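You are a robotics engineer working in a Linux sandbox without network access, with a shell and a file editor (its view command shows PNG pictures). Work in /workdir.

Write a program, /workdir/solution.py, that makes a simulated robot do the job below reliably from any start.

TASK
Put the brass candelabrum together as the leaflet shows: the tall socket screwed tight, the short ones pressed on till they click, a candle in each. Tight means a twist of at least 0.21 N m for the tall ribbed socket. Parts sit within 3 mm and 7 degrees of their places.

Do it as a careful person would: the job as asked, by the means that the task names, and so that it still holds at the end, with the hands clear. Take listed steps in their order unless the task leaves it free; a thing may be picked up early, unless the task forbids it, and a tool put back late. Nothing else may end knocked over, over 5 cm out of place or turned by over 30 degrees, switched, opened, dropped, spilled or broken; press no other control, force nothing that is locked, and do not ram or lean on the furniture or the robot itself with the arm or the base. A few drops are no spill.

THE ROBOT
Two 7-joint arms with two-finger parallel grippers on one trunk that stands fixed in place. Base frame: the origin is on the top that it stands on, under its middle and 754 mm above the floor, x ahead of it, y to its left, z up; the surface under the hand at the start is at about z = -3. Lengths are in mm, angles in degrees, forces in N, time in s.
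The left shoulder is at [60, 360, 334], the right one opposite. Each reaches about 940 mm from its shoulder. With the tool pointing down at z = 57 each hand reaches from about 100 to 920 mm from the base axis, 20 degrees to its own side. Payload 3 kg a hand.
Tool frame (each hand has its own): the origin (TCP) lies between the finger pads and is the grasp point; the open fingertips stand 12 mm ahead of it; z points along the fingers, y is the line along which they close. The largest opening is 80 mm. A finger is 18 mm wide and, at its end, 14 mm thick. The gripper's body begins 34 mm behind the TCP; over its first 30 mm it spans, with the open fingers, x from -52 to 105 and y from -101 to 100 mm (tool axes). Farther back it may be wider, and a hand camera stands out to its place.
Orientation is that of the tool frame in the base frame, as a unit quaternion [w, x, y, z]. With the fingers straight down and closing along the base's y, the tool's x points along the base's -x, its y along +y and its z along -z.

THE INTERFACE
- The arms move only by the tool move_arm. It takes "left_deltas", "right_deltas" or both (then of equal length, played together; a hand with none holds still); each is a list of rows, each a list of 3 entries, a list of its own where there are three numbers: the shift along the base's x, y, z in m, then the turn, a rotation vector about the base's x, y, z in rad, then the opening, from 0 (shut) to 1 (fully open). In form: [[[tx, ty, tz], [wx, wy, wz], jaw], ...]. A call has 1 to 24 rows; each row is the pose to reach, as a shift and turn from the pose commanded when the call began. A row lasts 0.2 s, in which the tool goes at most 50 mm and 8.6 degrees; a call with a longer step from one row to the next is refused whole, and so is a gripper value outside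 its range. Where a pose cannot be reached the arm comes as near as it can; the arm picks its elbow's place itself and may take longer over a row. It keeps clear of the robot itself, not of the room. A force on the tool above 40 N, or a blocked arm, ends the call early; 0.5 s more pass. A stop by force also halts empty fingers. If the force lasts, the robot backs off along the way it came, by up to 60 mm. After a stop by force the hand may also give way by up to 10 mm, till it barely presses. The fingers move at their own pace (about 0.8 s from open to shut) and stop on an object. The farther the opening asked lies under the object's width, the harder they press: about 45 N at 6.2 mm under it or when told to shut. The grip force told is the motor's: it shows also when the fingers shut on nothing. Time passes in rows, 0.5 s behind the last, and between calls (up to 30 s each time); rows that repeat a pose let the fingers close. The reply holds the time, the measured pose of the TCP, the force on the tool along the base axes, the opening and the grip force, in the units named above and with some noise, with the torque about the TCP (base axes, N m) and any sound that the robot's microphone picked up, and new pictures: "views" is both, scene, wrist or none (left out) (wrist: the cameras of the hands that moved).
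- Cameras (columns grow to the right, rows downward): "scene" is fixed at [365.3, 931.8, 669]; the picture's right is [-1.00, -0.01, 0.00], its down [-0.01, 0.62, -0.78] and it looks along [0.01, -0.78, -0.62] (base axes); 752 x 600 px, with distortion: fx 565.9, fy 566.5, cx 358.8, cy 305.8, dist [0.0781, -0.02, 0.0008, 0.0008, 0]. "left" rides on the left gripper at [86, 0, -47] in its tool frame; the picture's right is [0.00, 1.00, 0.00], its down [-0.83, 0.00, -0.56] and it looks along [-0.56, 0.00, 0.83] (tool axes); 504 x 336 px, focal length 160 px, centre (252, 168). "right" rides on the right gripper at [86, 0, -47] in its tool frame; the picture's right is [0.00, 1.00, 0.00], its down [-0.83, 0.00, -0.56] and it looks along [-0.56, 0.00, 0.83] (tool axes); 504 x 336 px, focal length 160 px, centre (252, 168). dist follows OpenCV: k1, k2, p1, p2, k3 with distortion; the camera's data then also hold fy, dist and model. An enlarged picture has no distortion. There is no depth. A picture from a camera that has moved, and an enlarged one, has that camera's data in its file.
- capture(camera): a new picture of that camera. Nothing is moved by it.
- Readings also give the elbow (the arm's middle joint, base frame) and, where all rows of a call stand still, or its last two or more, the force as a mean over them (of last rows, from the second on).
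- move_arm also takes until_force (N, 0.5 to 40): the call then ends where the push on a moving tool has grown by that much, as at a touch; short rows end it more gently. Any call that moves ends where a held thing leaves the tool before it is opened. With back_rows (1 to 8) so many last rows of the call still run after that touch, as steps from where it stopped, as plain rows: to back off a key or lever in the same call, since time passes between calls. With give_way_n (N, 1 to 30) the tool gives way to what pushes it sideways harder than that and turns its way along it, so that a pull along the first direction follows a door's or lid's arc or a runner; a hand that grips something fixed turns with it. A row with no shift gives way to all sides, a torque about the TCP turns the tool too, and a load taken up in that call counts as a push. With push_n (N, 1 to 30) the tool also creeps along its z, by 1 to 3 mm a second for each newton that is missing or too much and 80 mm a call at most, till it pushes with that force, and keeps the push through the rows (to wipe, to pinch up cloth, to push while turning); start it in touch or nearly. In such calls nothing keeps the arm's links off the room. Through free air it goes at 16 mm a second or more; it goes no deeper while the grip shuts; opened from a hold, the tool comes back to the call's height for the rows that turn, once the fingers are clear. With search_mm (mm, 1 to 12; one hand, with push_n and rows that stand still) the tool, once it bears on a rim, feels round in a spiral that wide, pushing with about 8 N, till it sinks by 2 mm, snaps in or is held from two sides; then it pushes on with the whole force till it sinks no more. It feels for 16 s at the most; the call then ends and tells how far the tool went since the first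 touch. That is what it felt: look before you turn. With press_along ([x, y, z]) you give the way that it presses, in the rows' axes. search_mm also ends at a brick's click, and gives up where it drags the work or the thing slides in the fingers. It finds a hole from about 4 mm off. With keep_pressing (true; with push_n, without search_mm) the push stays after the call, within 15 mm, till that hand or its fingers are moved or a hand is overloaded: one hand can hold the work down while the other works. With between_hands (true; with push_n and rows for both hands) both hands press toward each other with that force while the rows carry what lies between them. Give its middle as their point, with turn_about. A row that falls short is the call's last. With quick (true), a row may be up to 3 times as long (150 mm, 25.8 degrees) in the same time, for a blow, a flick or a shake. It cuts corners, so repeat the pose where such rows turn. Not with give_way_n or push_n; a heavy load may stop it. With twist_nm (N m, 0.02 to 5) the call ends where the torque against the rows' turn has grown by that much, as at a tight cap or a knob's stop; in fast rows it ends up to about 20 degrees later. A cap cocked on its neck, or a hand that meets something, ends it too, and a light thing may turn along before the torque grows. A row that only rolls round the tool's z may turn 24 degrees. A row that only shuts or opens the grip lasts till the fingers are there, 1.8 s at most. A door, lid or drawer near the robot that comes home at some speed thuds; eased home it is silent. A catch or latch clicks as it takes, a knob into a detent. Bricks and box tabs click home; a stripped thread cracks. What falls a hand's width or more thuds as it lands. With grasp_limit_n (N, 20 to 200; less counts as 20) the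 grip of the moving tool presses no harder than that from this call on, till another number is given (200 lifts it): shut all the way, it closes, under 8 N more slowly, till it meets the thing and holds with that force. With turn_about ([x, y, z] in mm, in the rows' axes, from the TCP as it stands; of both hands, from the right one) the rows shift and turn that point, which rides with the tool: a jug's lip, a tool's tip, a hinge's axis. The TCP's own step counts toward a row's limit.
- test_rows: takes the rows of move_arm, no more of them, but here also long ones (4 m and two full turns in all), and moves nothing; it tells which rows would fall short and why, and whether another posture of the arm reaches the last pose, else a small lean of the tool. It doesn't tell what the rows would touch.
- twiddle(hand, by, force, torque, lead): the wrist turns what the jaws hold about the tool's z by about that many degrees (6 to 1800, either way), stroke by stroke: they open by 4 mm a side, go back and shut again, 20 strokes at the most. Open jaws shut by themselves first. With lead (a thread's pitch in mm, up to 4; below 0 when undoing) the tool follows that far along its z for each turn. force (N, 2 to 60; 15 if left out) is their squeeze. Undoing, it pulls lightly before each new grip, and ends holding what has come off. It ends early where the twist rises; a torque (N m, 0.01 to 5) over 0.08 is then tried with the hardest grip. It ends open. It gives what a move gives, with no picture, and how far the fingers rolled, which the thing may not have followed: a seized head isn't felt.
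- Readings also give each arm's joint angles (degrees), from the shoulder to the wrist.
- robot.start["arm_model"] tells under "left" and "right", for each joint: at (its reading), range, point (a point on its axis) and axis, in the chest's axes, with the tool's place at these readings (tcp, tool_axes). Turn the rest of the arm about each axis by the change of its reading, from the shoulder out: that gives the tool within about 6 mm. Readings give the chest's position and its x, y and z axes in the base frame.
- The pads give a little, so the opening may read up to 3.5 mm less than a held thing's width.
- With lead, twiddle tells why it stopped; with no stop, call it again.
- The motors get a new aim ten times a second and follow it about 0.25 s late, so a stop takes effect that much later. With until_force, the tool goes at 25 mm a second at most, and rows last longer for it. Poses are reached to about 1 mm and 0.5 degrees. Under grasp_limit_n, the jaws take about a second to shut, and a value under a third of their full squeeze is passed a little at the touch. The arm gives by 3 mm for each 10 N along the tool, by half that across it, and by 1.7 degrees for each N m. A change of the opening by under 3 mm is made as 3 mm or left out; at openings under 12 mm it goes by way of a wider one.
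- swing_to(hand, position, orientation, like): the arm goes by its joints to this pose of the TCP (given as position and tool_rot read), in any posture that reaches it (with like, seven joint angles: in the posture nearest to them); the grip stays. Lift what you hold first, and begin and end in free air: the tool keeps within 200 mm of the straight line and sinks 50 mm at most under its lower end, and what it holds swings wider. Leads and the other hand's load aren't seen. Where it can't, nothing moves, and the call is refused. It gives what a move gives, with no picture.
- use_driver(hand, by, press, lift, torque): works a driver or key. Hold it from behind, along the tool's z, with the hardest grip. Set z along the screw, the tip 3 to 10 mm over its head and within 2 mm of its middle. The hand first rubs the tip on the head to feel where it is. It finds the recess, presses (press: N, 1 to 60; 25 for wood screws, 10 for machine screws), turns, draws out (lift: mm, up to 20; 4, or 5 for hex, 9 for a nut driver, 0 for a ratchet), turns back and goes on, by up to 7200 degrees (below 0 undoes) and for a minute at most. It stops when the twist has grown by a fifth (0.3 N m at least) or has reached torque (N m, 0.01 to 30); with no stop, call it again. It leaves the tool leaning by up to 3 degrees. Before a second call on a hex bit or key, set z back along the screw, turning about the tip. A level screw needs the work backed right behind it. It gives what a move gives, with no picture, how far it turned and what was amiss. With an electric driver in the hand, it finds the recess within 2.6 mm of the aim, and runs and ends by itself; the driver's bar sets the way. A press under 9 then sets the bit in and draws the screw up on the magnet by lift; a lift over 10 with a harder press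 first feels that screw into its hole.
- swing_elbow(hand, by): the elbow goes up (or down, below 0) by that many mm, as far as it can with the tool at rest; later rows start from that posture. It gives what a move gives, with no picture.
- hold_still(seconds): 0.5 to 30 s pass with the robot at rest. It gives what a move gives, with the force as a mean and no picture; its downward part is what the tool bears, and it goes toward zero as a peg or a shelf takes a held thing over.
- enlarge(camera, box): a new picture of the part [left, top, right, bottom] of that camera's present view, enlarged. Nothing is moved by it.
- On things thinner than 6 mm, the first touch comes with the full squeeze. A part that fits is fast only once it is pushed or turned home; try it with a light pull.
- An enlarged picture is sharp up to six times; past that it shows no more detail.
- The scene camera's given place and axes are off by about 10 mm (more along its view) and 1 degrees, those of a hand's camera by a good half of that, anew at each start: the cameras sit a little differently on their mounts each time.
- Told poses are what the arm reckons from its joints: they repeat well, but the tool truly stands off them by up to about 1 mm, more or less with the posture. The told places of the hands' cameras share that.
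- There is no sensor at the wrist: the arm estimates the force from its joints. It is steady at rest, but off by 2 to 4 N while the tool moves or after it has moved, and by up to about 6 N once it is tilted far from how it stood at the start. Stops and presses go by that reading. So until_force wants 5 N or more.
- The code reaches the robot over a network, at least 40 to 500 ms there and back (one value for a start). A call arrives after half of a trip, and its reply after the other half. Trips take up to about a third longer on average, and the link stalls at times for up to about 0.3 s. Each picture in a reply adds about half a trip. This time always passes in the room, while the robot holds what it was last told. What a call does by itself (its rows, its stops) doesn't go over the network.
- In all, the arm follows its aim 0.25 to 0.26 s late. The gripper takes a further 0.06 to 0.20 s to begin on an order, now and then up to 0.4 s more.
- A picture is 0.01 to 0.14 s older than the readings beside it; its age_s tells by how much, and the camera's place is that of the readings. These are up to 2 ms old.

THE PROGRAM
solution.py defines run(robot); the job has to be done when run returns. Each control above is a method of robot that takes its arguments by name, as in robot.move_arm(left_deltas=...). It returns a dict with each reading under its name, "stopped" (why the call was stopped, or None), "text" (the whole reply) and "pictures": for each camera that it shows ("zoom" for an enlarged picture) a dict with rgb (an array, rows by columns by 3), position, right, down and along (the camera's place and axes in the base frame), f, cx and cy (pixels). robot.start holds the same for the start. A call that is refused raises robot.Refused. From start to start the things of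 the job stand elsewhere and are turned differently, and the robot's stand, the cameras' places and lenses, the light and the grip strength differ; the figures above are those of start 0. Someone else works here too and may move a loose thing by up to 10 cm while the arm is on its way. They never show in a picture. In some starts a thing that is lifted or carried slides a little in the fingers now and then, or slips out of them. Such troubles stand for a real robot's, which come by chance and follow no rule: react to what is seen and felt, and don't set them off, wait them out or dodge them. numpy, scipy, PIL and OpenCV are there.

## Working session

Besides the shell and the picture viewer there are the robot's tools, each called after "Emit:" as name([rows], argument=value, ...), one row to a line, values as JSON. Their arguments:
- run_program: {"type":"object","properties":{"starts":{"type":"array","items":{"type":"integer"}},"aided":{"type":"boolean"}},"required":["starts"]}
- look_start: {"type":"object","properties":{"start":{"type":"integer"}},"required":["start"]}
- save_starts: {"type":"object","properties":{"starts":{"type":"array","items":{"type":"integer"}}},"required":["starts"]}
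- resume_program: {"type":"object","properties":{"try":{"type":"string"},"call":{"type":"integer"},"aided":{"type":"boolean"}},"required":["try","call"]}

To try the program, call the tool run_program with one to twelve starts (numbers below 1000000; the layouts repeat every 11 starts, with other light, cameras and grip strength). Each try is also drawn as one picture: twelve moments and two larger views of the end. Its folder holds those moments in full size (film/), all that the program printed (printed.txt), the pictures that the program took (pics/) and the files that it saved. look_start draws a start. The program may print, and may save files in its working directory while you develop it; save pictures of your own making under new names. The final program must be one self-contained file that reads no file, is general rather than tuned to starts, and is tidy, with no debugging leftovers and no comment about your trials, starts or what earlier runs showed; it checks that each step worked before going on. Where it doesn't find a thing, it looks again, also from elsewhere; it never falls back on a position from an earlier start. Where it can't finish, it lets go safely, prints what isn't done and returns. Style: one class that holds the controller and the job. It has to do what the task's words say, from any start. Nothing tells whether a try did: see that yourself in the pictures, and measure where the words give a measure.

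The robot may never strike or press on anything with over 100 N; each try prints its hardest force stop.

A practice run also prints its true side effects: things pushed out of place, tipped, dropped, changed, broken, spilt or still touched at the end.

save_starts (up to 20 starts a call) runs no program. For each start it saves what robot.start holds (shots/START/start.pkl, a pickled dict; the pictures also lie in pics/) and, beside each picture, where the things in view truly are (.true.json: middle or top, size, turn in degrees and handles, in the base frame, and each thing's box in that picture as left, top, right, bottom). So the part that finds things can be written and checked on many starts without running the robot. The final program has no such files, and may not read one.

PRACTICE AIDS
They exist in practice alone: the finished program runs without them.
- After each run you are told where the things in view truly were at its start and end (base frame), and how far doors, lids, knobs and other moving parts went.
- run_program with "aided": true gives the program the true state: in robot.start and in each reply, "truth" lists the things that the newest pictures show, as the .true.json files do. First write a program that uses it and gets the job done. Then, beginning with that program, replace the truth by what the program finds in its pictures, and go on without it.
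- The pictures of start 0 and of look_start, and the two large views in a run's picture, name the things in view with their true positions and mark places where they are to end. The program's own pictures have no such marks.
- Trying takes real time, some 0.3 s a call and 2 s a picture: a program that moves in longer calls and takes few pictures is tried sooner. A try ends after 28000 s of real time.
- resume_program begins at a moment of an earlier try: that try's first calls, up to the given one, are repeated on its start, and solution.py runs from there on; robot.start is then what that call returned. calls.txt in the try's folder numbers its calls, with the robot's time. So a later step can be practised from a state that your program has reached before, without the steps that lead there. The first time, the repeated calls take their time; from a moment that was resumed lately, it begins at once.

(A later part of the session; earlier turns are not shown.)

```bash
cd /workdir && cat src/a_*.py src/e_*.py src/f_*.py
```

```text
"""Puts the brass candelabrum together with two arms and their hand cameras.

Lengths are in mm, angles in degrees, forces in N; poses are 4 x 4 matrices in the base frame.
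"""
from contextlib import suppress
from functools import lru_cache, partial
from itertools import chain, islice, product
from types import SimpleNamespace as Record

import cv2
import numpy as np
from scipy import ndimage
from scipy.spatial.transform import Rotation

cv2.setNumThreads(1)

# ---------------------------------------------------------------------------------- geometry

X, Y, Z = np.eye(3)


def unit(v):
    return v / np.maximum(np.linalg.norm(v, axis=-1, keepdims=True), 1e-9)


def frame(place=(0, 0, 0), axes=np.eye(3)):
    pose = np.eye(4)
    pose[:3, :3], pose[:3, 3] = axes, place
    return pose


def turn(axis, angle):
    return frame(axes=Rotation.from_rotvec(np.radians(angle) * axis).as_matrix())


def inverse(pose):
    return np.linalg.inv(pose)


def carry(pose, points):
    return points @ pose[:3, :3].T + pose[:3, 3]


def pointing(place, yaw, tilt):
    """A tool pose with the fingers down, turned by yaw and tilted so that its camera rises."""
    return frame(place) @ turn(Z, yaw) @ turn(Y, 180 + tilt)


def shifted(pose, by):
    return frame(by) @ pose


def nudged(pose, twist):
    """The pose after a shift and a turn (rotation vector) about its own origin, in base axes."""
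    return frame(pose[:3, 3] + twist[:3], Rotation.from_rotvec(twist[3:]).as_matrix() @ pose[:3, :3])


def twist_between(a, b):
    rotation = Rotation.from_matrix(b[..., :3, :3] @ np.swapaxes(a[..., :3, :3], -1, -2))
    return np.concatenate([b[..., :3, 3] - a[..., :3, 3], rotation.as_rotvec()], -1)


def apart(a, b):
    return np.linalg.norm(a[:3, 3] - b[:3, 3])


def line(a, b, step, angle=4):
    """Poses from a (left out) straight to b, in steps no longer and turns no wider than given."""
    twist = twist_between(a, b)
    count = int(max(np.linalg.norm(twist[:3]) / step, np.degrees(np.linalg.norm(twist[3:])) / angle)) + 1
    return [nudged(a, twist * (i + 1) / count) for i in range(count)]


def angle_between(a, b):
    return np.degrees(np.arccos(np.clip(np.sum(unit(a) * unit(b), -1), -1, 1)))


def heading(v):
    return np.degrees(np.arctan2(v[1], v[0]))


def spaced(a, b, step):
    """Points from a to b, each in the middle of a piece at most step long."""
    count = max(1, int(np.ceil(np.linalg.norm(np.subtract(b, a)) / step)))
    return a + np.outer((np.arange(count) + 0.5) / count, np.subtract(b, a))


def lattice(reach, step):
    """Offsets in steps that fill a box reaching so far either way along x, y and z."""
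    ranges = (np.arange(-int(r / step), int(r / step) + 1) * float(step) for r in reach)
    return np.stack(np.meshgrid(*ranges, indexing="ij"), -1).reshape(-1, 3)


# ------------------------------------------------------------------------------------- parts
# count: how many there are; rests: the tilts at which it can lie; holds: heights of the pads on its axis, each
# with the width that the fingers meet there; lean: how far the hand may lean from its axis while it is fitted.

PARTS = {
    "column": Record(count=1, rests=(0, 92.5, 180), holds=((69, 32), (29, 35)), lean=60),
    "arm": Record(count=2, rests=(0,), holds=((12.5, 32),), lean=15),
    "ball": Record(count=1, rests=(0, 54, 90, 180), holds=((15, 36),), lean=60),
    "pan": Record(count=5, rests=(0, 90, 180), holds=((11.5, 44), (12.7, 44), (13.8, 44), (-4.8, 44)), lean=35),
    "tall socket": Record(count=1, rests=(0, 90, 180), holds=((44, 30), (22, 33)), lean=60),
    "short socket": Record(count=4, rests=(0, 90, 180), holds=((30, 30), (23, 30)), lean=60),
    "candle": Record(count=5, rests=(0, 90), holds=((76, 21), (62, 21)), lean=60),
}
ROLLS = (24, 95, 136)  # a fallen arm can lie across an edge, on its side or on its pegs
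LEANS = [0] + [side * lean for side in (1, -1) for lean in (15, 25, 35, 45, 52, 60, 75, 90, 105, 120, 135)]
PAD = frame(-3 * Z)  # the TCP, seen from the middle of the pads
TIGHT = 0.21  # N m
PITCH = 1.25  # of the stem's thread
TRIES = 8
PLAY = 8  # the fingers open by so much more than a part's width
CUP = 24  # how deep a candle stands in its socket
DRAG = 35  # how far a part is slid out of a corner
DOWN = [0, 0, -1]
FLAT = ("table", "tray")
WORK_AREA = np.array((260, 90, 0)), (290, 600, 0)
CAMERA = frame((86, 0, -47), np.transpose([Y, (-0.8264, 0, -0.5631), (-0.5631, 0, 0.8264)]))
FOCUS, PICTURE = 160, np.array((504, 336))
STATIONS = [(420, 300, 350, -170, 0), (430, 380, 350, -10, 34), (330, 120, 350, 45, 18)]


def resting(kind, place, tilt, yaw):
    """The pose of a part that lies, tilted and turned, with its middle over a place."""
    form, lean = SHAPES[kind], turn(X, tilt)
    corners = np.array([(0, -r, z) for _, profile in form.lathes for r, z in profile]) - form.middle
    return frame(place - carry(lean, corners)[:, 2].min() * Z) @ turn(Z, yaw) @ lean @ frame(-form.middle)


def allowance(item):
    """What is added to a part's score: arms and standing candles show faint edges; a pan on edge fits any line."""
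    upright = abs(item.pose[2, 2]) > 0.5
    return {"arm": 0.1, "candle": 0.1 * upright, "pan": -0.1 * (not upright)}.get(item.kind, 0)


@lru_cache(None)
def grips(kind, variant=0):
    """The ways to hold a part: its pose in the tool's frame, the width between the fingers and the hand's lean.

    A skew grip lets a lying part swivel as it likes, so it serves only to carry it with the same side up.
    The variants are turned and shifted a little, for narrow spots.
    """
    form, ways = SHAPES[kind], []
    spin, tip, aside, up = np.random.default_rng(variant).uniform(-1, 1, 4) * (7.5, 6, 4.5, 3) * bool(variant)
    pad = PAD @ frame(min(form.radius - 13.5, 0) * Z)  # a thin part lies nearer to the fingertips
    yaws = (-25, 25) if kind == "arm" else (0,)  # held straight, an arm's end would cover the camera
    for (rank, (height, width)), lean, yaw in product(enumerate(PARTS[kind].holds), LEANS, yaws):
        tool = turn(Z, yaw + spin) @ pointing((aside, 0, height + up * min(abs(lean) / 35, 1)), 0, lean + tip) @ pad
        ways.append(Record(pose=inverse(tool), width=width, lean=abs(lean), skew=False, cost=rank / 2 + abs(lean) / 40))
    yaws = range(-75, 76, 15) if "socket" in kind else (0,) if kind in ("ball", "column") else ()
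    for yaw, side, tilt in product(yaws, (0, 180), range(-45, 46, 15)):
        tool = frame(form.middle) @ turn(X, -90) @ pointing((4 + up / 3) * Z, yaw + side + spin, tilt + tip) @ PAD
        width = min(4 * np.ceil(np.abs(tool[:3, 1]) @ form.half / 2), 80 - PLAY)
        ways.append(Record(pose=inverse(tool), width=width, lean=180, skew=True, cost=5 if yaw else 3))
    return [way for way in ways if (room(BODY_BALLS[:, :3], [thing(kind, way.pose)]) > BODY_BALLS[:, 3]).all()]


def make_seat(kind, guide, offset, depth, after=()):
    """The place of a part at an offset from its guide, which it first meets depth mm higher.

    after are the seats to look at before it is filled. A socket is caught once it can't simply be lifted off,
    and fast once it is tight or has clicked.
    """
    return Record(**vars(thing(kind, guide.pose @ offset)), guide=guide, offset=offset, depth=depth, after=after,
                  caught=False, fast=False)


def tip_of(seat):
    return carry(seat.pose, seat.depth * Z)


def is_on(item, seat):
    """Whether a part is on a seat, or stuck on its way there."""
    return item.kind == seat.kind and rod_distance(item.pose[:3, 3], seat.pose[:3, 3], tip_of(seat)) < 10


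def spins(kind):
    """The turns that leave a part looking the same."""
    flips = [np.eye(4)] + [frame(SHAPES[kind].height * Z) @ turn(X, 180)] * (kind == "ball")
    return np.array([flip @ turn(Z, angle) for flip in flips for angle in range(0, 360, 180 if kind == "arm" else 15)])


class Assembler:
    """The controller of both arms, what it knows of the table, and the job.

    A step that did not work raises RuntimeError; the job then looks again and tries anew.
    """

    def __init__(self, robot):
        self.robot = robot
        self.arms = []
        for name in ("left", "right"):
            model = Record(**{key: np.array(value, float) for key, value in robot.start["arm_model"][name].items()})
            model.chest = frame(robot.start["chest position"], np.transpose(robot.start["chest axes"]))
            side = np.sign(model.point[0, 1])
            self.arms.append(Record(name=name, model=model, side=side, mount=np.eye(4), jaw=80.0, held=None, grip=None,
                                    rest=pointing((430, 660 * side, 420), 40 * side, 0), resting=False, body=[],
                                    barred=None, trail=[]))
        self.fixtures = [thing("post", np.eye(4))]
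        self.fixtures += [thing(kind, frame(arm.model.point[0] * (1, 1, 0)))
                          for arm in self.arms for kind in ("arm base", "arm guard")]
        self.loose, self.built, self.trays, self.rack, self.foot = [], [], [], None, None
        self.seat = None  # the seat to which a part is on its way
        self.tried, self.searched = [], []  # tool poses and places that are better not tried again
        self.read(robot.start)

    # ------------------------------------------------------------------------------ moving

    def read(self, reply):
        for arm in self.arms:
            if f"{arm.name}_position" in reply:
                axes = Rotation.from_quat(np.roll(reply[f"{arm.name}_tool_rot"], -1)).as_matrix()
                arm.pose = frame(reply[f"{arm.name}_position"], axes)
                arm.joints = np.array(reply[f"{arm.name}_joint angles"])
                arm.force, arm.torque = (np.array(reply[f"{arm.name}_{key}"]) for key in ("force", "ft_torque"))
                arm.opening = reply[f"{arm.name}_opening"]
        sounds = [sound for sound in ("snap", "click", "pop") if sound in str(reply.get("heard"))]
        if sounds and self.seat:
            self.seat.caught = "pop" not in sounds
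        return reply

    @staticmethod
    def rows(arm, poses):
        twists = twist_between(arm.pose, np.array(poses))
        for before, rotation in zip(twists[:, 3:], twists[1:, 3:]):
            if before @ rotation < -4:  # past half a turn: go on the same way round
                rotation -= 2 * np.pi * unit(rotation)
        return {f"{arm.name}_deltas": [[(t[:3] / 1000).tolist(), t[3:].tolist(), arm.jaw / 80] for t in twists]}

    def play(self, arm, poses, slack=3.5, **options):
        """Moves through the poses, one a row, and gives the last reply; only a stop that was asked for is allowed."""
        for first in range(0, len(poses), 24):
            some = poses[first:first + 24]
            reply = self.read(self.robot.move_arm(**self.rows(arm, some), **options))
            stop = reply["stopped"]
            if arm.held and (arm.opening < 5 or "left the tool" in str(stop)):
                lost, arm.held = arm.held, None
                raise RuntimeError(f"the {lost.kind} slipped out of the hand")
            if any("out of reach" in key for key in reply) and apart(arm.pose, some[-1]) > slack:
                raise RuntimeError("the arm fell short of its goal")
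            if stop and (not options or "limit" in stop and "push_n" not in options):
                raise RuntimeError(stop)
            if stop:
                break
        return reply

    def glide(self, arm, goal, step=12.0, **options):
        """Moves straight to the goal, and tells whether the hand was stopped on the way."""
        return bool(self.play(arm, line(arm.pose, goal, step), **options)["stopped"])

    def set_jaw(self, arm, opening):
        arm.jaw = float(np.clip(opening, 0, 80))
        self.play(arm, [arm.pose] * 3)

    def things(self, *but):
        return [item for item in self.fixtures + self.built + self.loose if item not in but]

    @staticmethod
    def bulk(arm):
        """Balls round a hand as it is now, with what it holds."""
        load = [load_balls(arm.held.kind, arm.grip)] if arm.held else []
        return np.vstack([hand_balls(max(arm.opening, arm.jaw))] + load)

    def gaps(self, arm, tools, balls, joints=None, ignore=()):
        """For each tool pose, how far (up to 25 mm) each ball and, with joints, the arm stays from everything."""
        centres, radii, own = placed(balls, tools), balls[:, 3], np.zeros((len(tools), 0))
        if joints is not None:
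            upper, lower = link_balls(arm.model, joints)
            body = placed(BODY_BALLS, tools)[:, :, None]
            own = (np.linalg.norm(body - upper[:, None], axis=3).min(2) - BODY_BALLS[:, 3] - 65).min(1, initial=25)
            centres, radii = np.concatenate([centres, lower], 1), np.r_[radii, np.full(lower.shape[1], 65)]
        things = self.things(*ignore) + [part for other in self.arms if other is not arm for part in other.body]
        return np.c_[room(centres, things, radii + 25) - radii, own]

    def clearance(self, arm, tools, balls, joints=None, ignore=()):
        return self.gaps(arm, np.array(tools), balls, joints, ignore).min(1)

    def ease(self, arm, tools, balls, ignore=()):
        """A cost for standing in each pose: low with room and far from the joints' ends, infinite if impossible."""
        cost = np.full(len(tools), np.inf)
        for some in np.array_split(np.arange(len(tools)), 1 + len(tools) // 500):
            some = some[self.clearance(arm, tools[some], balls, ignore=ignore) > 1]
            if len(some):
                joints, spare = postures(arm.model, tools[some])
                gaps = self.gaps(arm, tools[some], balls, joints, ignore)
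                good = (spare > 2) & (gaps.min(1) > 1)
                cost[some[good]] = (15 / spare[good] + 3 * np.linalg.norm(1 / gaps[good] - 1 / 25, axis=1)
                                    + np.abs(joints - arm.joints)[good].max(1) / 300)
        for pose in self.tried:
            cost += 3 * np.exp(-np.sum(((tools - pose) / (0.6, 0.6, 0.6, 70)) ** 2, axis=(1, 2)))
        return cost

    @staticmethod
    def arches(arm, goal, balls):
        """Ways to the goal that follow the joints' straight way, lifted to several heights."""
        end = postures(arm.model, goal[None])[0][0]
        share = np.linspace(0, 1, 8 + int(np.abs(end - arm.joints).max() / 3))
        course = kinematics(arm.model, arm.joints + np.outer(share, end - arm.joints))[2]
        errors = twist_between(course[[0, -1]], np.array([arm.pose, goal]))
        course = np.array([nudged(pose, (1 - s, s) @ errors) for pose, s in zip(course, share)])
        lowest = (placed(balls, course)[..., 2] - balls[:, 3]).min(1)
        far = np.linalg.norm((goal - arm.pose)[:2, 3]) > 120
        floors = [z for z in (60, 130, 200, 270, 340) if z > lowest.min() and (z > 100 or not far)]
        if not far or lowest.min() > 130:
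            yield course
        for floor, rise, fall in product(floors, (1e-6, 0.35), (1e-6, 0.35)):
            lifted = course.copy()
            ramp = np.clip(np.minimum((share + 1e-6) / rise, (1 + 1e-6 - share) / fall), 0, 1)
            lifted[:, 2, 3] += np.maximum(floor - lowest, 0) * ramp
            yield np.array([arm.pose] + line(arm.pose, lifted[0], 10) + list(lifted[1:]) + line(lifted[-1], goal, 10))

    def route(self, arm, goal, beyond=()):
        """The rows of a free way to the goal, slow where it is low or narrow; the poses beyond must be in reach."""
        balls = self.bulk(arm)
        least = min(2, self.clearance(arm, [arm.pose, goal], balls).min() - 1)
        ways = []
        for way in self.arches(arm, goal, balls):
            gaps = ndimage.minimum_filter1d(self.clearance(arm, way, balls), 3)[1:]
            if gaps.min() > least:
                moves = np.linalg.norm(twist_between(way[:-1], way[1:]).reshape(-1, 2, 3), axis=2)
                sinking = -np.diff(np.minimum(way[:, 2, 3], 110))
                rows = 1e-6 + np.max([moves @ (1, 100) / np.clip(2 * gaps, 6, 40), 7.7 * moves[:, 1], sinking / 6], 0)
                ways.append((rows @ (1 + 20 / np.maximum(gaps, 1)), way, np.r_[0, np.cumsum(rows)]))
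        for _, way, times in sorted(ways, key=lambda entry: entry[0]):
            marks = np.interp(np.linspace(0, times[-1], int(times[-1]) + 2)[1:-1], times, np.arange(len(way)))
            poses = [nudged(way[int(m)], m % 1 * twist_between(way[int(m)], way[int(m) + 1])) for m in marks] + [goal]
            if self.can_follow(arm, poses + list(beyond)):
                return poses
        return None

    def can_follow(self, arm, poses):
        """Whether the joints stay in their ranges and the arm stays clear on the way through the poses."""
        if poses[-1] is arm.barred:
            return False
        joints = [arm.joints[None]]
        for pose in poses:
            joints.append(follow(arm.model, joints[-1], pose, 3)[0])
        joints = np.vstack(joints)
        spare = leeway(arm.model, joints)
        gaps = self.clearance(arm, [arm.pose] + poses, BODY_BALLS, joints)
        if spare.min() < min(1.5, spare[0] - 0.2) or gaps.min() < min(0, gaps[0] - 1):
            return False
        reply = self.robot.test_rows(**self.rows(arm, poses[::-(len(poses) // 24 + 1)][::-1]))
        if "no clear posture" in reply["text"] and poses[-1] is not arm.rest:
            arm.barred = poses[-1]
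        return not any("would fall short" in key for key in reply)

    def travel(self, arm, goal, beyond=()):
        """Takes the hand to the goal, with the other arm out of the way; tells whether there was a way."""
        for other in self.arms:
            if other is not arm and goal is not arm.rest:
                self.rest(other)
        self.raise_elbow(arm)
        poses = self.route(arm, goal, beyond)
        for _ in range(2):
            if not poses and self.clearance(arm, [arm.pose], self.bulk(arm), arm.joints[None])[0] < 7:
                self.back_off(arm)
                poses = self.route(arm, goal, beyond)
        if poses:
            arm.resting, arm.trail = False, [] if arm.resting else arm.trail + [arm.pose]
            self.play(arm, poses)
        return bool(poses)

    def raise_elbow(self, arm):
        """Brings the elbow back up where it has strayed, if the hand has room."""
        elbows = kinematics(arm.model, np.vstack([arm.joints, postures(arm.model, arm.pose[None])[0]]))[0][:, 3]
        strayed = np.linalg.norm(elbows[0] - elbows[1]) > 70 and elbows[0, 2] < elbows[1, 2] - 3
        if strayed and self.clearance(arm, [arm.pose], hand_balls(arm.opening))[0] > 10:
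            with suppress(self.robot.Refused):
                self.read(self.robot.swing_elbow(hand=arm.name, by=200))

    def back_off(self, arm):
        """Moves the hand a step, in the direction in which it gains the most room."""
        goals = np.array([shifted(arm.pose, 25 * way) for way in unit(lattice((1, 1, 1), 1)) if way.any()])
        joints = follow(arm.model, np.tile(arm.joints, (len(goals), 1)), goals, 4)[0]
        gaps = np.c_[self.gaps(arm, goals, self.bulk(arm), joints), 2 * leeway(arm.model, joints)]
        least = min(2, self.clearance(arm, [arm.pose], self.bulk(arm))[0] - 1)
        for goal in goals[np.argsort(np.exp(-gaps / 8).sum(1) - goals[:, 2, 3] / 100)]:
            poses = line(arm.pose, goal, 4)
            if self.clearance(arm, poses, self.bulk(arm)).min() > least and self.can_follow(arm, poses):
                self.play(arm, poses, np.inf, until_force=12)
                return

    def unwind(self, arm):
        """Swings a twisted arm back into its usual posture, if the hand is high above everything."""
        usual = postures(arm.model, arm.pose[None])[0][0]
        if arm.pose[2, 3] > 400 and np.abs(usual - arm.joints).max() > 60:
            orientation = np.roll(Rotation.from_matrix(arm.pose[:3, :3]).as_quat(), 1)
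            with suppress(self.robot.Refused):
                self.read(self.robot.swing_to(hand=arm.name, position=arm.pose[:3, 3].tolist(),
                                              orientation=orientation.tolist(), like=usual.tolist()))

    def retreat(self, arm):
        """Takes the hand into the open, or else as far back along its trail as it can; tells whether it moved."""
        stops = [pointing((450, 330 * arm.side, 380), 0, 0)] + arm.trail
        for index in np.flatnonzero(self.clearance(arm, stops, self.bulk(arm)) > 5):
            if self.travel(arm, stops[index]):
                arm.trail = stops[1:index]
                return True
        return False

    def rest(self, arm):
        """Takes an arm aside and notes the room that it takes up there."""
        for attempt in range(TRIES):
            if arm.resting:
                return
            if attempt and not self.retreat(arm):
                self.back_off(arm)
                self.unwind(arm)
            arm.resting = self.travel(arm, arm.rest)
            centres = np.vstack([*np.concatenate(link_balls(arm.model, arm.joints[None]), 1),
                                 carry(arm.pose, lattice((50, 50, 0), 50) - 50 * Z)])
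            arm.body = [Record(form=shape(rods=[(centre, centre, 80) for centre in centres]), pose=np.eye(4))]
        if not arm.resting:
            raise RuntimeError(f"the {arm.name} arm finds no way out")
```

```bash
cd /workdir && cat src/g_*.py src/h_*.py src/i_*.py
```

```text
    # ------------------------------------------------------------------------------ seeing

    @staticmethod
    def fingers(arm):
        return [thing("finger", arm.pose @ np.diag((1, side, 1, 1)) @ frame(arm.opening / 2 * Y)) for side in (-1, 1)]

    def view(self, arm, picture):
        told = frame(picture["position"], np.transpose([picture[key] for key in ("right", "down", "along")]))
        return Record(rgb=cv2.GaussianBlur(picture["rgb"], (0, 0), 0.8), f=picture["f"], cx=picture["cx"],
                      cy=picture["cy"], arm=arm, tool=arm.pose, told=told, pose=told @ arm.mount, fields={},
                      blinds=self.fingers(arm))

    def look(self, arm, point, span):
        """An enlarged view that shows span mm round a point, from top to bottom."""
        x, y, z = carry(inverse(arm.pose @ CAMERA @ arm.mount), point)
        half = np.clip(round(FOCUS * span / 4 / max(z, 20)), 14, 84) * np.array((3, 2))
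        centre = np.clip(np.round(PICTURE / 2 + FOCUS * np.array((x, y)) / max(z, 20)), half, PICTURE - half)
        reply = self.robot.enlarge(camera=arm.name, box=np.r_[centre - half, centre + half].astype(int).tolist())
        return self.view(arm, reply["pictures"]["zoom"])

    def glances(self, arm, point, span):
        """Views of a point from a step to either side, past the fingers and what they hold."""
        home, balls, views = arm.pose, self.bulk(arm), []
        least = min(4, self.clearance(arm, [home], balls)[0] - 0.5)
        blinds = self.fingers(arm) + ([thing(arm.held.kind, home @ arm.grip)] if arm.held else [])
        marks, eye = point + lattice((8, 8, 8), 8), (home @ CAMERA)[:3, 3]
        for side in (1, -1):
            steps = [home[:3, :3] @ (ahead, side * aside, 0) + up * Z
                     for ahead, aside, up in product((0, 30, -30), (32, 50, 20), (0, 25))]
            cost = [hidden(marks - step, eye, blinds).mean() + rank / 30 for rank, step in enumerate(steps)]
            for best in np.argsort(cost):
                poses = line(home, shifted(home, steps[best]), 11)
                if self.clearance(arm, poses, balls).min() > least and self.can_follow(arm, poses):
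                    self.play(arm, line(arm.pose, home, 11) * bool(views) + poses)
                    views.append(self.look(arm, point, span))
                    break
        self.glide(arm, home)
        return views if len(views) == 2 else views + [self.look(arm, point, span)]

    def panorama(self, arm):
        """A sharp view of all that the camera shows above the fingers, joined from six enlarged ones."""
        tiles = [[self.robot.enlarge(camera=arm.name, box=(np.tile(PICTURE // 3, 2) * (i, j, i + 1, j + 1)).tolist())
                  ["pictures"]["zoom"] for i in range(3)] for j in range(2)]
        whole = np.vstack([np.hstack([tile["rgb"] for tile in row]) for row in tiles])
        return self.view(arm, dict(tiles[0][0], rgb=whole))

    def overlook(self, arm, stations):
        """Panoramas from high over the table; stations are given for the left side."""
        poses = (pointing((x, y * arm.side, z), yaw * arm.side, tilt) for x, y, z, yaw, tilt in stations)
        return [self.panorama(arm) for pose in poses if self.travel(arm, pose)]

    def find_furniture(self, wide, near):
        """Finds the cameras' true mounts, the trays, the foot, the rack and the leaflet."""
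        for view in near:
            view.marks, view.blinds = [thing("finger edges", finger.pose) for finger in view.blinds], []
            offsets = lattice((24, 24, 24), 2)
            best = offsets[match(view.marks, [view], (), offsets, 1.5).argmax()]
            view.arm.mount = inverse(view.told) @ shifted(view.told, -best)
            log("coarse mount", view.arm.mount[:3, 3])  #D
        for view in wide + near:
            view.pose = view.told @ view.arm.mount

        def best(kind, places, yaws, reach, grain):
            guesses = [thing(kind, place @ turn(Z, yaw)) for place in places for yaw in yaws]
            return best_matches(guesses, wide, (), lattice(reach, grain), grain)[0]

        trays = [best("tray", [frame((310, y, -4))], range(-45, 45, 4), (150, 200, 0), 8) for y in (350, -200)]
        self.foot = best("foot", [frame((300, 70, -4))], [0], (200, 250, 0), 5)
        align(wide, near, trays + [self.foot], (14, 9, 5))
        log("coarse", [(t.score, t.pose[:3, 3], heading(t.pose[:3, 0])) for t in trays + [self.foot]])  #D
        align(wide, near, trays + [self.foot], (3, 2))
        level = self.foot.pose[2, 3]
        sides = [tray.pose @ turn(Z, yaw) @ frame((0, 100, 11)) for tray in trays for yaw in (0, 90, 180, 270)]
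        rack = best("full rack", sides, (-3, 0, 3), (40, 40, 0), 3)
        leaflet = best("leaflet", [frame((500, -50, level))], range(-45, 46, 3), (150, 200, 0), 8)
        leaflet = best("leaflet", [leaflet.pose], range(-4, 5), (30, 150, 0), 4)
        for item in (rack, leaflet):
            fit([item], wide, (), (10, 5, 2), (8, 8, 1), (0, 0, 3))
        for tray, side in zip(trays, (1, -1)):
            tray.pose[2, 3] += 0.8  # its rounded edges show lower than its top
            self.fixtures.append(thing("clutter", tray.pose @ frame(side * (SHAPES["tray"].radius + 510) * Y)))
        self.trays, self.rack, self.built = trays, thing("rack", rack.pose), [self.foot]
        self.fixtures += trays + [thing("table", frame(level * Z)), self.rack, thing("leaflet room", leaflet.pose)]
        show("furniture", wide[1::3], trays + [self.foot, rack, leaflet])  #D

    def survey(self):
        """Looks over the table with both hands and finds everything on it."""
        unknown = [thing("clutter", frame((600, y, 0))) for y in (-600, 0, 600)]
        self.fixtures += unknown
        wide, near = [], []
        for arm in self.arms:
            arm.jaw = 40.0
            self.glide(arm, shifted(arm.pose, (400 - arm.pose[2, 3]) * Z), 40)
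        for arm in self.arms[::-1]:
            wide += self.overlook(arm, STATIONS)
            near.append(self.look(arm, arm.pose[:3, 3], 100))
        self.rest(self.arms[0])
        self.find_furniture(wide, near)
        self.fixtures = [item for item in self.fixtures if item not in unknown]
        self.persist(self.search, wide, *WORK_AREA)

    def screens(self, *but):
        """The things that can hide a part."""
        return [item for item in self.things(*but) if item.kind not in FLAT + ("clutter", "arm guard")]

    def showing(self, views, point, *but):
        """Those of the views in which nothing hides a point."""
        return [view for view in views if project(view, point)[2]
                and not hidden(point[None], view.pose[:3, 3], self.screens(*but) + view.blinds)[0]]

    def ground(self, places):
        """The height of the table or tray under each place."""
        gaps = np.array([np.abs(carry(inverse(tray.pose), places))[..., :2].max(-1) for tray in self.trays])
        heights = np.array([tray.pose[2, 3] for tray in self.trays])
        return heights[gaps.argmin(0)] + SHAPES["tray"].height * (gaps.min(0) < SHAPES["tray"].radius)

    def missing(self, kinds=PARTS):
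        known = [item.kind for item in self.loose + self.built + [arm.held for arm in self.arms if arm.held]]
        return [kind for kind in kinds if known.count(kind) < PARTS[kind].count]

    def forget(self, *items):
        """Drops loose parts from what is known; to be believed again they have to show more clearly."""
        self.loose = [item for item in self.loose if item not in items]
        self.searched += [middle(item) for item in items]

    def distrust(self, place):
        """How much more clearly a part has to show at a place that was searched in vain."""
        return 0.12 * sum(np.linalg.norm((place - other)[:2]) < 20 for other in self.searched)

    def refit(self, item, views, *but):
        """Corrects the pose of a loose part by the views, and gives the share of its edges that they bear out."""
        others = self.screens(item, *but)
        score = fit([item], views, others, (4, 2, 1), (3, 3, 1.5), (5, 5, 8))
        place = np.r_[middle(item)[:2], self.ground(middle(item))]
        for tilt in PARTS[item.kind].rests:
            flat = resting(item.kind, place, tilt, heading(item.pose[:3, 2]) + 90)
            if angle_between(flat[:3, 2], item.pose[:3, 2]) < 5 and abs(flat[2, 3] - item.pose[2, 3]) < 3:
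                item.pose = flat @ turn(Z, heading(item.pose[:3, 0] @ flat[:3, :3]))
                return fit([item], views, others, (1.5, 1), (2, 2, 0.5), (0.1, 0.1, 3))
        return score

    def identify(self, place, views, kinds, spread=0, propped=False):
        """The missing part of one of these kinds that best fits what the views show near a place, with its score.

        It may lie spread mm aside. A propped part may lie at any tilt, on an edge or on another thing.
        """
        views = sorted(self.showing(views, place + 10 * Z), key=lambda view: apart(view.pose, frame(place)))[:4]
        if len(views) < 2:
            return Record(score=0.35)
        heights = set(np.round(self.ground(place + lattice((20, 20, 0), 20))))
        found = []
        for kind in self.missing(kinds):
            grain, reach = (2.5, 20) if propped or kind == "arm" else (1.8, 9 + 0.6 * SHAPES[kind].half.max())
            offsets = lattice([max(reach, spread)] * 2 + [14 * propped], grain + 0.2) + 11 * propped * Z
            astride, fallen = kind in ("ball", "pan") and len(heights) > 1, kind == "arm" and (spread or propped)
            leaning = (74, 106) if kind == "candle" else range(10, 180, 16)
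            for tilt in (*PARTS[kind].rests, *(ROLLS if fallen else leaning if propped else [24] * astride)):
                yaws = range(0, 360 if tilt else 180, 3 if kind == "arm" else 15 if tilt % 180 else 360)
                guesses = [thing(kind, resting(kind, np.r_[place[:2], z], tilt, yaw)) for z in heights for yaw in yaws]
                found += best_matches(guesses, views[:3], (), offsets, grain)[:2]
            for size in (1, 0.5, 0.25) if fallen else ():
                first = max((item for item in found if item.kind == kind), key=lambda item: item.score)
                guesses = [thing(kind, first.pose @ nudged(np.eye(4), np.r_[0, 0, 0, size * angles]))
                           for angles in lattice((1, 1, 1), 1) * np.radians((16, 3, 3))]
                found += best_matches(guesses, views[:3], (), size * lattice((6, 6, 6), 2), 1.5 + size)[:1]
        enough = max(0.3, max(item.score for item in found) - 0.2)
        for item in found:
            item.score = (item.score + 3 * self.refit(item, views)) / 4 if item.score > enough else item.score / 2
            item.score += allowance(item)
            item.score *= room(middle(item), self.screens() + self.trays) > item.form.half.min() - 4
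            if item.kind == "candle":  # from behind other candles it would borrow their edges
                item.score *= min(exposure(item, views, self.screens()) / 0.8, 1)
        best = max(found, key=lambda item: item.score)
        log("identify", place, best.kind, "%.2f" % best.score, middle(best), best.pose[:3, 2], propped)  #D
        return best

    def check_rack(self, views):
        """Notes the missing candles that stand in the rack."""
        candles = [thing("candle", self.rack.pose @ frame(x * X)) for x in RACK_HOLES]
        candles = [candle for candle in candles if room(middle(candle), self.screens()) > 0]
        for candle in candles:
            seen = self.missing(["candle"]) and len(self.showing(views, middle(candle))) > 1
            if seen and fit([candle], views, candles + self.screens()) > 0.45 + self.distrust(middle(candle)):
                self.loose.append(candle)
            if seen:  #D
                log("rack", middle(candle), candle in self.loose, "%.2f" % fit([thing("candle", candle.pose)], views, [c for c in candles + self.screens() if c is not candle]))  #D

    def search(self, views, centre, reach, plain=()):
        """Notes the missing parts that lie within reach of a place; doubtful spots are looked at from close by.

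        Parts of the plain kinds are also sought where nothing stands out by its colour.
        """
        self.check_rack(views)
        grid = centre + lattice(reach, 3).reshape(2 * (reach[0] // 3) + 1, -1, 3)
        grid[..., 2] = self.ground(grid) + 8
        spots = [Record(place=place, kinds=kinds, promise=tint, spread=0)
                 for kinds in (["candle"], [kind for kind in PARTS if kind != "candle"]) if self.missing(kinds)
                 for tint, place in blobs(views, grid, self.screens(), "candle" in kinds)]
        tiles = sorted(grid[16::33, 16::33].reshape(-1, 3), key=lambda place: np.linalg.norm(place - centre))
        spots += [Record(place=place, kinds=plain, promise=0, spread=52) for place in tiles]

        def is_open(spot):
            return self.missing(spot.kinds) and room(spot.place, self.screens()) > 8

        for spot in filter(is_open, spots):
            item = self.identify(spot.place, views, spot.kinds, spot.spread)
            if spot.spread and item.score > 0.45:
                spot.place = middle(item)
            spot.promise += item.score - self.distrust(spot.place)
            if item.score > 0.6 + self.distrust(spot.place):
                self.loose.append(item)
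        doubts = sorted((spot for spot in spots if spot.promise > 0.45), key=lambda spot: -spot.promise)
        for spot in islice(filter(is_open, doubts), 5 + 3 * len(self.missing())):
            self.searched.append(spot.place)
            sights = self.close_ups(spot.place, 200 if self.missing(["arm", "candle"]) else 110)
            near = next(sights, [])
            log("doubt", spot.place, "%.2f" % spot.promise)  #D
            item = self.identify(spot.place, near, spot.kinds)
            if item.score < 0.62:
                item = self.identify(spot.place, near, spot.kinds, propped=True)
            show("doubt", near, [item] * hasattr(item, "pose"), self.screens())  #D
            if item.score > 0.62 or item.score > 0.47 and self.refit(item, next(sights, [])) + allowance(item) > 0.47:
                log("accepted")  #D
                self.loose.append(item)
                self.searched.pop()

    def viewpoints(self, place, floor=150):
        """Takes a hand to one view of a place after another, each from another side, and yields its arm there."""
        arm = min(self.arms, key=lambda arm: (not arm.held, abs(arm.model.point[0, 1] - place[1]) + 200 * arm.resting))
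        tools = [pointing((0, 0, 0), yaw, tilt) for yaw in range(0, 360, 30) for tilt in (-15, 5, 30, 55)]
        aims = [CAMERA @ turn(X, angle) @ frame(far * Z) for angle in (0, 20) for far in (170, 220, 300, 400)]
        tools = np.array([shifted(tool, place - (tool @ aim)[:3, 3]) for tool in tools for aim in aims])
        sights = (tools @ CAMERA)[:, :3, 3] - place
        ring = place + lattice((30, 30, 0), 30) + 10 * Z
        cost = self.ease(arm, tools, self.bulk(arm) + (0, 0, 0, 20)) + np.linalg.norm(sights, axis=1) / 100
        cost += [8 * hidden(ring, place + sight, self.screens()).mean() + 2 * unit(sight)[2] for sight in sights]
        cost[(tools[:, 2, 3] < floor) | (tools[:, 0, 3] < 30)] = np.inf
        while np.isfinite(cost.min()):
            best = cost.argmin()
            if self.travel(arm, tools[best]):
                self.tried.append(arm.pose)
                yield arm
                cost += np.maximum(45 - angle_between(sights, sights[best]), 0) / 6
            cost[best] = np.inf

    def look_around(self, place, floor=150):
        """Panoramas of a place from three sides."""
        return [self.panorama(arm) for arm in islice(self.viewpoints(place, floor), 3)]

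    def close_ups(self, place, span):
        """Yields pairs of enlarged views of a place, from up to three sides."""
        for arm in islice(self.viewpoints(place), 3):
            yield self.glances(arm, place, span)

    def review(self, centre, reach=(170, 170, 0), views=None, plain=("arm", "candle")):
        """Forgets the loose parts near a place that are no longer there, and searches there for what is missing."""
        views = views or self.look_around(np.r_[centre[:2], self.ground(centre)])
        for item in list(self.loose):
            point = middle(item)
            good = self.showing(views, point, item)
            if len(good) > 1 and (np.abs(point - centre) < reach)[:2].all() and self.refit(item, good) < 0.42:
                log("gone", item.kind, point)  #D
                self.loose.remove(item)
        self.search(views, centre, reach, plain)
        show("review", views[:2], self.loose, self.screens())  #D
```

```bash
cd /workdir && cat src/j_*.py
```

```text
    # ---------------------------------------------------------------------------- handling

    def stances(self, arm, kind, poses, ways, ignore, lift=20):
        """Tool poses that hold a part in each pose, by each grip and from each side, and what they cost.

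        The hand must be free to draw back from there, and to rise by lift.
        """
        spun = np.array(poses)[:, None, None] @ spins(kind)
        tools = spun @ inverse(np.array([way.pose for way in ways]))[:, None]
        levers = (tools - spun @ frame(SHAPES[kind].middle))[..., :2, 3]
        tilts = angle_between(tools[..., :3, 2], -Z)
        widths, skew, cost = np.array([(way.width, way.skew, way.cost) for way in ways]).T[..., None]
        cost = cost + (tilts / 35) ** 2
        cost[(tilts > 66) | (np.linalg.norm(levers, axis=-1) > 25) | (skew > 0) & (spun[..., 2, 1] < 0.97)] = np.inf
        moves = (0, 0, 1), (25, 0, 0), (55, 0, 0.3), (0, lift, 0.3)
        for (back, up, weight), width in product(moves, set(widths.flat)):
            alive = np.isfinite(cost) & (widths == width)
            moved = frame(up * Z) @ tools[alive] @ frame(-back * Z)
            cost[alive] += (weight + 0.01) * self.ease(arm, moved, hand_balls(width + PLAY), ignore)
        return tools, cost

    def plans(self, items, goals, onward=0.0, lean=180, variants=1):
        """The ways to take one of the parts and set it into one of the goal poses; onward is what each goal adds."""
        kind, found = items[0].kind, []
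        ways = [way for variant in range(variants) for way in grips(kind, variant) if way.lean <= lean]
        for arm in self.arms if len(goals) else ():
            setting = {}
            for item in items:
                tools, taking = (part[0] for part in self.stances(arm, kind, [item.pose], ways, [item]))
                usable = [w for w in np.argsort(taking.min(1))[:12] if np.isfinite(taking[w].min())]
                new = [w for w in usable if w not in setting]
                if new:
                    cost = self.stances(arm, kind, goals, [ways[w] for w in new], items * (len(items) == 1), 50)[1]
                    setting.update(zip(new, cost.min(2).T))
                for w in usable:
                    costs = setting[w] + onward
                    found += [Record(cost=taking[w, s] + costs.min(), arm=arm, item=item, tool=tools[w, s], way=ways[w],
                                     goals=[goals[g] for g in np.argsort(costs)[:np.isfinite(costs).sum()]])
                              for s in np.argsort(taking[w])[:2]]
        return sorted((plan for plan in found if np.isfinite(plan.cost)), key=lambda plan: plan.cost)[:12]

    def stopovers(self, kind, targets=(), avoid=()):
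        """Poses on free spots of the trays, and what it costs to take a part on from each, to the targets if given."""
        spots = np.vstack([carry(tray.pose, lattice((105, 105, 0), 21) + tray.form.height * Z) for tray in self.trays])
        space = room(spots + 15 * Z, self.screens(), 90) - SHAPES[kind].half[0]
        cost = 100 / np.maximum(space, 1) + 300 / np.maximum(room(spots + 80 * Z, self.screens(), 150), 1)
        cost[space < 25] = np.inf
        for place in [self.foot.pose[:3, 3], *avoid]:
            cost += np.maximum(240 - np.linalg.norm(spots - place, axis=1), 0) / 15
        poses = []
        for _ in range(6):
            spot = spots[cost.argmin()]
            if np.isfinite(cost.min()):
                poses += [resting(kind, spot, tilt, yaw) for tilt in PARTS[kind].rests if tilt == 0 or 80 < tilt < 100
                          for yaw in range(0, 360, 45 if tilt else 360)]
            cost += np.maximum(150 - np.linalg.norm(spots - spot, axis=1), 0) / 40
        if not poses:
            return [], np.zeros(0)
        ways = [way for way in grips(kind) if not way.skew]
        stance = np.hstack([self.stances(arm, kind, poses, ways, ())[1].min(2) for arm in self.arms])
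        ending = np.tile([0 if way.lean <= PARTS[kind].lean else np.inf for way in ways], 2)
        if len(targets):
            ending += np.hstack([self.stances(arm, kind, targets, ways, (), 50)[1].min((0, 2)) for arm in self.arms])
        onward = np.full(len(poses), np.inf)
        for _ in range(3):
            onward = (stance + np.minimum(ending, (stance + onward[:, None]).min(0))).min(1) + 3
        return poses, onward

    def in_the_way(self, items):
        """The loose neighbours to clear away so that one of the parts can be grasped, and that part."""
        options = []
        for item, arm in product(items, self.arms):
            ways = grips(item.kind)
            tools, cost = (part[0] for part in self.stances(arm, item.kind, [item.pose], ways, self.loose))
            for w, s in np.argwhere(np.isfinite(cost)):
                balls = hand_balls(ways[w].width + PLAY)
                swept = placed(balls, np.array([shifted(tools[w, s], 20 * Z)]
                                               + [tools[w, s] @ frame(-back * Z) for back in (0, 25, 55)]))
                others = [other for other in self.loose
                          if other is not item and (room(swept, [other], 60) - balls[:, 3]).min() < 2]
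                options += [(cost[w, s] + 15 * len(others), others, item)] * bool(others)
        return min(options, key=lambda option: option[0], default=(0, [], None))[1:]

    def approach(self, arm, hover, beyond):
        """Comes to a pose over and beside the hover pose; tells whether there was a way."""
        away = unit(hover[:3, 3] - beyond[:3, 3])
        firsts = np.array([shifted(hover, back * away) @ frame(aside * Y)
                           for back, aside in ((45, 50), (45, -50), (25, 30), (25, -30), (25, 0))])
        balls = self.bulk(arm)
        least = min(4, self.clearance(arm, [hover], balls)[0] - 0.5)
        cost = self.ease(arm, firsts, balls) + (0, 0, 1, 1, 3)
        for best in np.argsort(cost)[:np.isfinite(cost).sum()]:
            down = line(firsts[best], hover, 12)
            if self.clearance(arm, down, balls).min() > least and self.travel(arm, firsts[best], down + [beyond]):
                return True
        return False

    def descend(self, arm, goal, step=12.0, force=12):
        """Moves straight to the goal, and stops if something is in the way."""
        if self.glide(arm, goal, step, until_force=force):
            if apart(arm.pose, goal) > 3:
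                raise RuntimeError("the hand met something on its way")
            self.glide(arm, shifted(arm.pose, Z))

    def confirm(self, arm, item):
        """A fresh view of a loose part; one that is not there any more is forgotten."""
        view = self.look(arm, middle(item), 2 * item.form.half.max() + 40)
        if self.showing([view], middle(item), item) and self.refit(thing(item.kind, item.pose), [view], item) < 0.4:
            show("gone " + item.kind, [view], [item], self.screens())  #D
            self.forget(item)
            raise RuntimeError(f"the {item.kind} is not where it was")
        return view

    def reach(self, plan):
        """Brings the fingers to a part as planned, by a fresh look at it; tells whether there was a way."""
        arm, item = plan.arm, plan.item
        log("plan", item.kind, arm.name, "%.1f" % plan.cost, plan.tool[:3, 3], "z", plan.tool[:3, 2], "x", plan.tool[:3, 0], "lean", plan.way.lean, "to", plan.goals[0][:3, 3], plan.goals[0][:3, 2])  #D
        item.pose, hold = plan.tool @ plan.way.pose, inverse(plan.way.pose)
        load = load_balls(item.kind, plan.way.pose)
        back = frame(min(np.min(load[:, 2] - load[:, 3]) - 20, -20) * Z)
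        arm.jaw = plan.way.width + PLAY
        if not self.approach(arm, plan.tool @ back, plan.tool):
            return False
        first = self.confirm(arm, item)
        self.descend(arm, plan.tool @ back)
        views = [first, self.confirm(arm, item)]
        self.refit(item, views)
        log("refit", twist_between(plan.tool, item.pose @ hold) * np.repeat((1, 57.3), 3))  #D
        show("take " + item.kind, views, [item], self.screens())  #D
        self.glide(arm, item.pose @ hold @ back, 5)
        self.descend(arm, item.pose @ hold, 4, 8)
        return True

    def take(self, plans):
        """Grasps a part by the first of the plans to which there is a way, and gives that plan."""
        plan = next(filter(self.reach, plans), None)
        if plan:
            arm, item, way = plan.arm, plan.item, plan.way
            self.set_jaw(arm, 0)
            if not (2 * item.form.half.min() - 4 if way.skew else way.width) - 4.5 < arm.opening < way.width + 2.5:
                raise RuntimeError(f"the fingers did not close on the {item.kind}")
            self.loose.remove(item)
            arm.held, arm.grip, arm.skew = item, inverse(arm.pose) @ item.pose, way.skew
        return plan

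    def touches(self, item, point, tilts, step):
        """The ways to set the shut fingertips onto a point of a part, and to go on from there by a step."""
        angles = list(product(range(0, 360, 15), tilts))
        tools = np.array([pointing(point, yaw, tilt) @ frame((9 * np.sign(tilt), 0, -12)) for yaw, tilt in angles])
        for arm in self.arms:
            cost = sum(self.ease(arm, moved, hand_balls(0), [item])
                       for moved in (tools, tools @ frame(-25 * Z), frame(step - 5 * Z) @ tools))
            for i in np.argsort(cost)[:min(np.isfinite(cost).sum(), 30)]:
                yield Record(cost=cost[i] + 3 * arm.resting, arm=arm, item=item, tool=tools[i], step=step,
                             goals=[item.pose],  #D
                             way=Record(pose=inverse(tools[i]) @ item.pose, width=-PLAY, lean=angles[i][1]))

    def slides(self, item):
        """The ways to slide a low part into the open."""
        steps = np.array([turn(Z, yaw)[:3, 0] for yaw in range(0, 360, 15)])
        axis = item.pose[:3, 2]
        lying = abs(axis[2]) < 0.2
        length, height = item.form.half[[2, 1] if lying else [1, 2]]
        fronts = middle(item) + length * steps
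        free = room(fronts + DRAG * steps + 25 * Z, [each for each in self.things(item) if each.kind not in FLAT])
        free *= self.ground(fronts + DRAG * steps) < self.ground(fronts - 3 * steps) + 2
        free *= np.abs(steps @ axis) > 0.93 if lying else abs(axis[2]) > 0.9  # sideways it would roll
        if height > 21 or free.max() <= 0:
            return []
        step = steps[np.argmax(free + 0.1 * ndimage.uniform_filter1d(free, 7, mode="wrap"))]
        ahead = 5 * step if lying else (length - 9) * unit(step - axis @ step / axis[2] * Z)
        top = middle(item) + ahead + height * (Z if lying else axis * np.sign(axis[2]))
        return self.touches(item, top + 2 * Z, range(-38, 60, 4), DRAG * step)

    def rolls(self, item):
        """The ways to right a fallen arm by its hub: from its side it is pushed over, else drawn by its top edge."""
        axis, hub = item.pose[:3, 2], carry(item.pose, 8 * Z)
        step = -unit(axis * (1, 1, 0))
        if abs(axis[2]) > 0.45:
            edge = hub + 8 * np.sign(axis[2]) * axis + item.form.radius * unit(Z - axis[2] * axis) - 3 * step
            plans = self.touches(item, edge, (-30, -20, 20, 30), DRAG * step)
        else:
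            plans = self.touches(item, hub + 7 * Z - 28 * step, [0], 48 * step + 7 * Z)
        return [plan for plan in plans if axis[2] < 0.99 and abs(plan.tool[:3, 1] @ step) < 0.14]

    def drag(self, items):
        """Moves a part that can't be grasped under the shut fingertips; tells whether one of them could be reached."""
        plans = [plan for item in items for plan in (self.rolls if item.kind == "arm" else self.slides)(item)]
        plan = next(filter(self.reach, sorted(plans, key=lambda plan: plan.cost)), None)
        if plan:
            arm, item = plan.arm, plan.item
            rows = [arm.pose] * 5 + line(arm.pose, shifted(arm.pose, plan.step), 2)
            self.play(arm, rows, **dict(until_force=12) if plan.step[2] else dict(push_n=8, press_along=DOWN))
            self.withdraw(arm)
            self.loose.remove(item)
            self.review(middle(item))
        return bool(plan)

    def withdraw(self, arm):
        """Lifts a held part till it is free, or draws the empty hand back till it is."""
        way = Z if arm.held else -arm.pose[:3, 2]
        poses = [shifted(arm.pose, far * way) for far in range(20, 170, 10)]
        balls = load_balls(arm.held.kind, arm.grip) if arm.held else np.vstack([hand_balls(0), self.bulk(arm)])
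        balls = balls[balls[:, 2] > -10] if not arm.held else balls
        self.glide(arm, poses[np.argmax(self.clearance(arm, poses, balls) > 8)], 8, slack=np.inf)

    def measure_grip(self, arm):
        """Finds how the held part sits between the fingers now."""
        item = thing(arm.held.kind, arm.grip)
        spans = [2 * item.form.half.max() + 35] + [60] * (item.kind == "arm")
        views = [self.look(arm, carry(arm.pose, middle(item)), span) for span in spans]
        for each in chain(views, *(view.blinds for view in views)):
            each.pose = inverse(arm.pose) @ each.pose
        item.pose[1, 3] -= middle(item)[1]
        guesses = [thing(item.kind, turn(Y, angle) @ item.pose) for angle in range(-24, 25, 4)]
        guesses = [item] + best_matches(guesses, views, (), lattice((10, 0, 14), 1), 1)[:2]
        for guess in guesses:
            guess.score = fit([guess], views, (), (3, 1.5, 1), (2, 0.3, 2), (0.5, 4, 4 if item.kind == "arm" else 0.5))
        item.score += 0.04
        best = max(guesses, key=lambda guess: guess.score)
        log("grip", np.array([g.score for g in guesses]), twist_between(arm.grip, best.pose) * np.repeat((1, 57.3), 3))  #D
        show("grip " + item.kind, views, [best])  #D
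        if best.score < 0.35:
            raise RuntimeError(f"the {item.kind} is not seen in the hand")
        arm.grip = best.pose

    def bring(self, arm, targets, tip=None):
        """Carries the held part over one of the targets, or over their tip; gives that target as turned, and a view."""
        self.withdraw(arm)
        way = Record(pose=arm.grip, width=arm.opening + 1, skew=arm.skew, cost=0)
        tools, cost = self.stances(arm, arm.held.kind, targets, [way], (), 50)
        tools, cost = tools.reshape(-1, 4, 4), (cost + 2 * np.arange(len(targets))[:, None, None]).ravel()
        for best in np.argsort(cost)[:min(np.isfinite(cost).sum(), 8)]:
            target = tools[best] @ arm.grip
            hover = shifted(tools[best], 15 * Z if tip is None else (tip[2] + 12 - target[2, 3]) * Z)
            log("bring %.1f" % cost[best], tools[best][:3, 3], tools[best][:3, 2], tools[best][:3, 0])  #D
            if self.approach(arm, hover, tools[best]):
                view = self.look(arm, target[:3, 3] if tip is None else tip - 10 * Z, 80)
                self.descend(arm, hover)
                return target, view
        raise RuntimeError(f"there is no way to bring the {arm.held.kind} to its place")

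    def let_go(self, arm):
        """Opens the fingers and draws them back; the part is loose again, where the hand left it."""
        item, arm.held = arm.held, None
        item.pose = arm.pose @ arm.grip
        self.loose.append(item)
        self.set_jaw(arm, arm.opening + PLAY + 1)
        self.withdraw(arm)
        return item

    def set_down(self, arm, targets):
        """Stands or lays the held part on a tray."""
        target, _ = self.bring(arm, targets)
        if not arm.skew:
            self.measure_grip(arm)
        tool = target @ inverse(arm.grip)
        self.glide(arm, shifted(tool, 5 * Z), 5)
        self.glide(arm, shifted(tool, -3 * Z), 1, until_force=5)
        log("down", twist_between(tool, arm.pose) * np.repeat((1, 57.3), 3))  #D
        self.let_go(arm).pose = target

    def draw_back(self):
        """Takes both hands off what they last worked on."""
        for arm in self.arms:
            if not arm.held and arm.jaw < arm.opening - 3:
                self.set_jaw(arm, arm.opening + PLAY)
            if not arm.resting:
                self.withdraw(arm)

    def empty_hands(self):
        """Sets a held part down on a free spot or where it came from; at worst, gently on what is below it."""
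        for arm in (arm for arm in self.arms if arm.held):
            poses, onward = self.stopovers(arm.held.kind)
            for _ in range(3):
                with suppress(RuntimeError):
                    if arm.held:
                        self.set_down(arm, [poses[i] for i in np.argsort(onward)] + [arm.held.pose])
            if arm.held:
                self.glide(arm, shifted(arm.pose, -arm.pose[2, 3] * Z), 5, slack=np.inf, until_force=7)
                self.let_go(arm)
```

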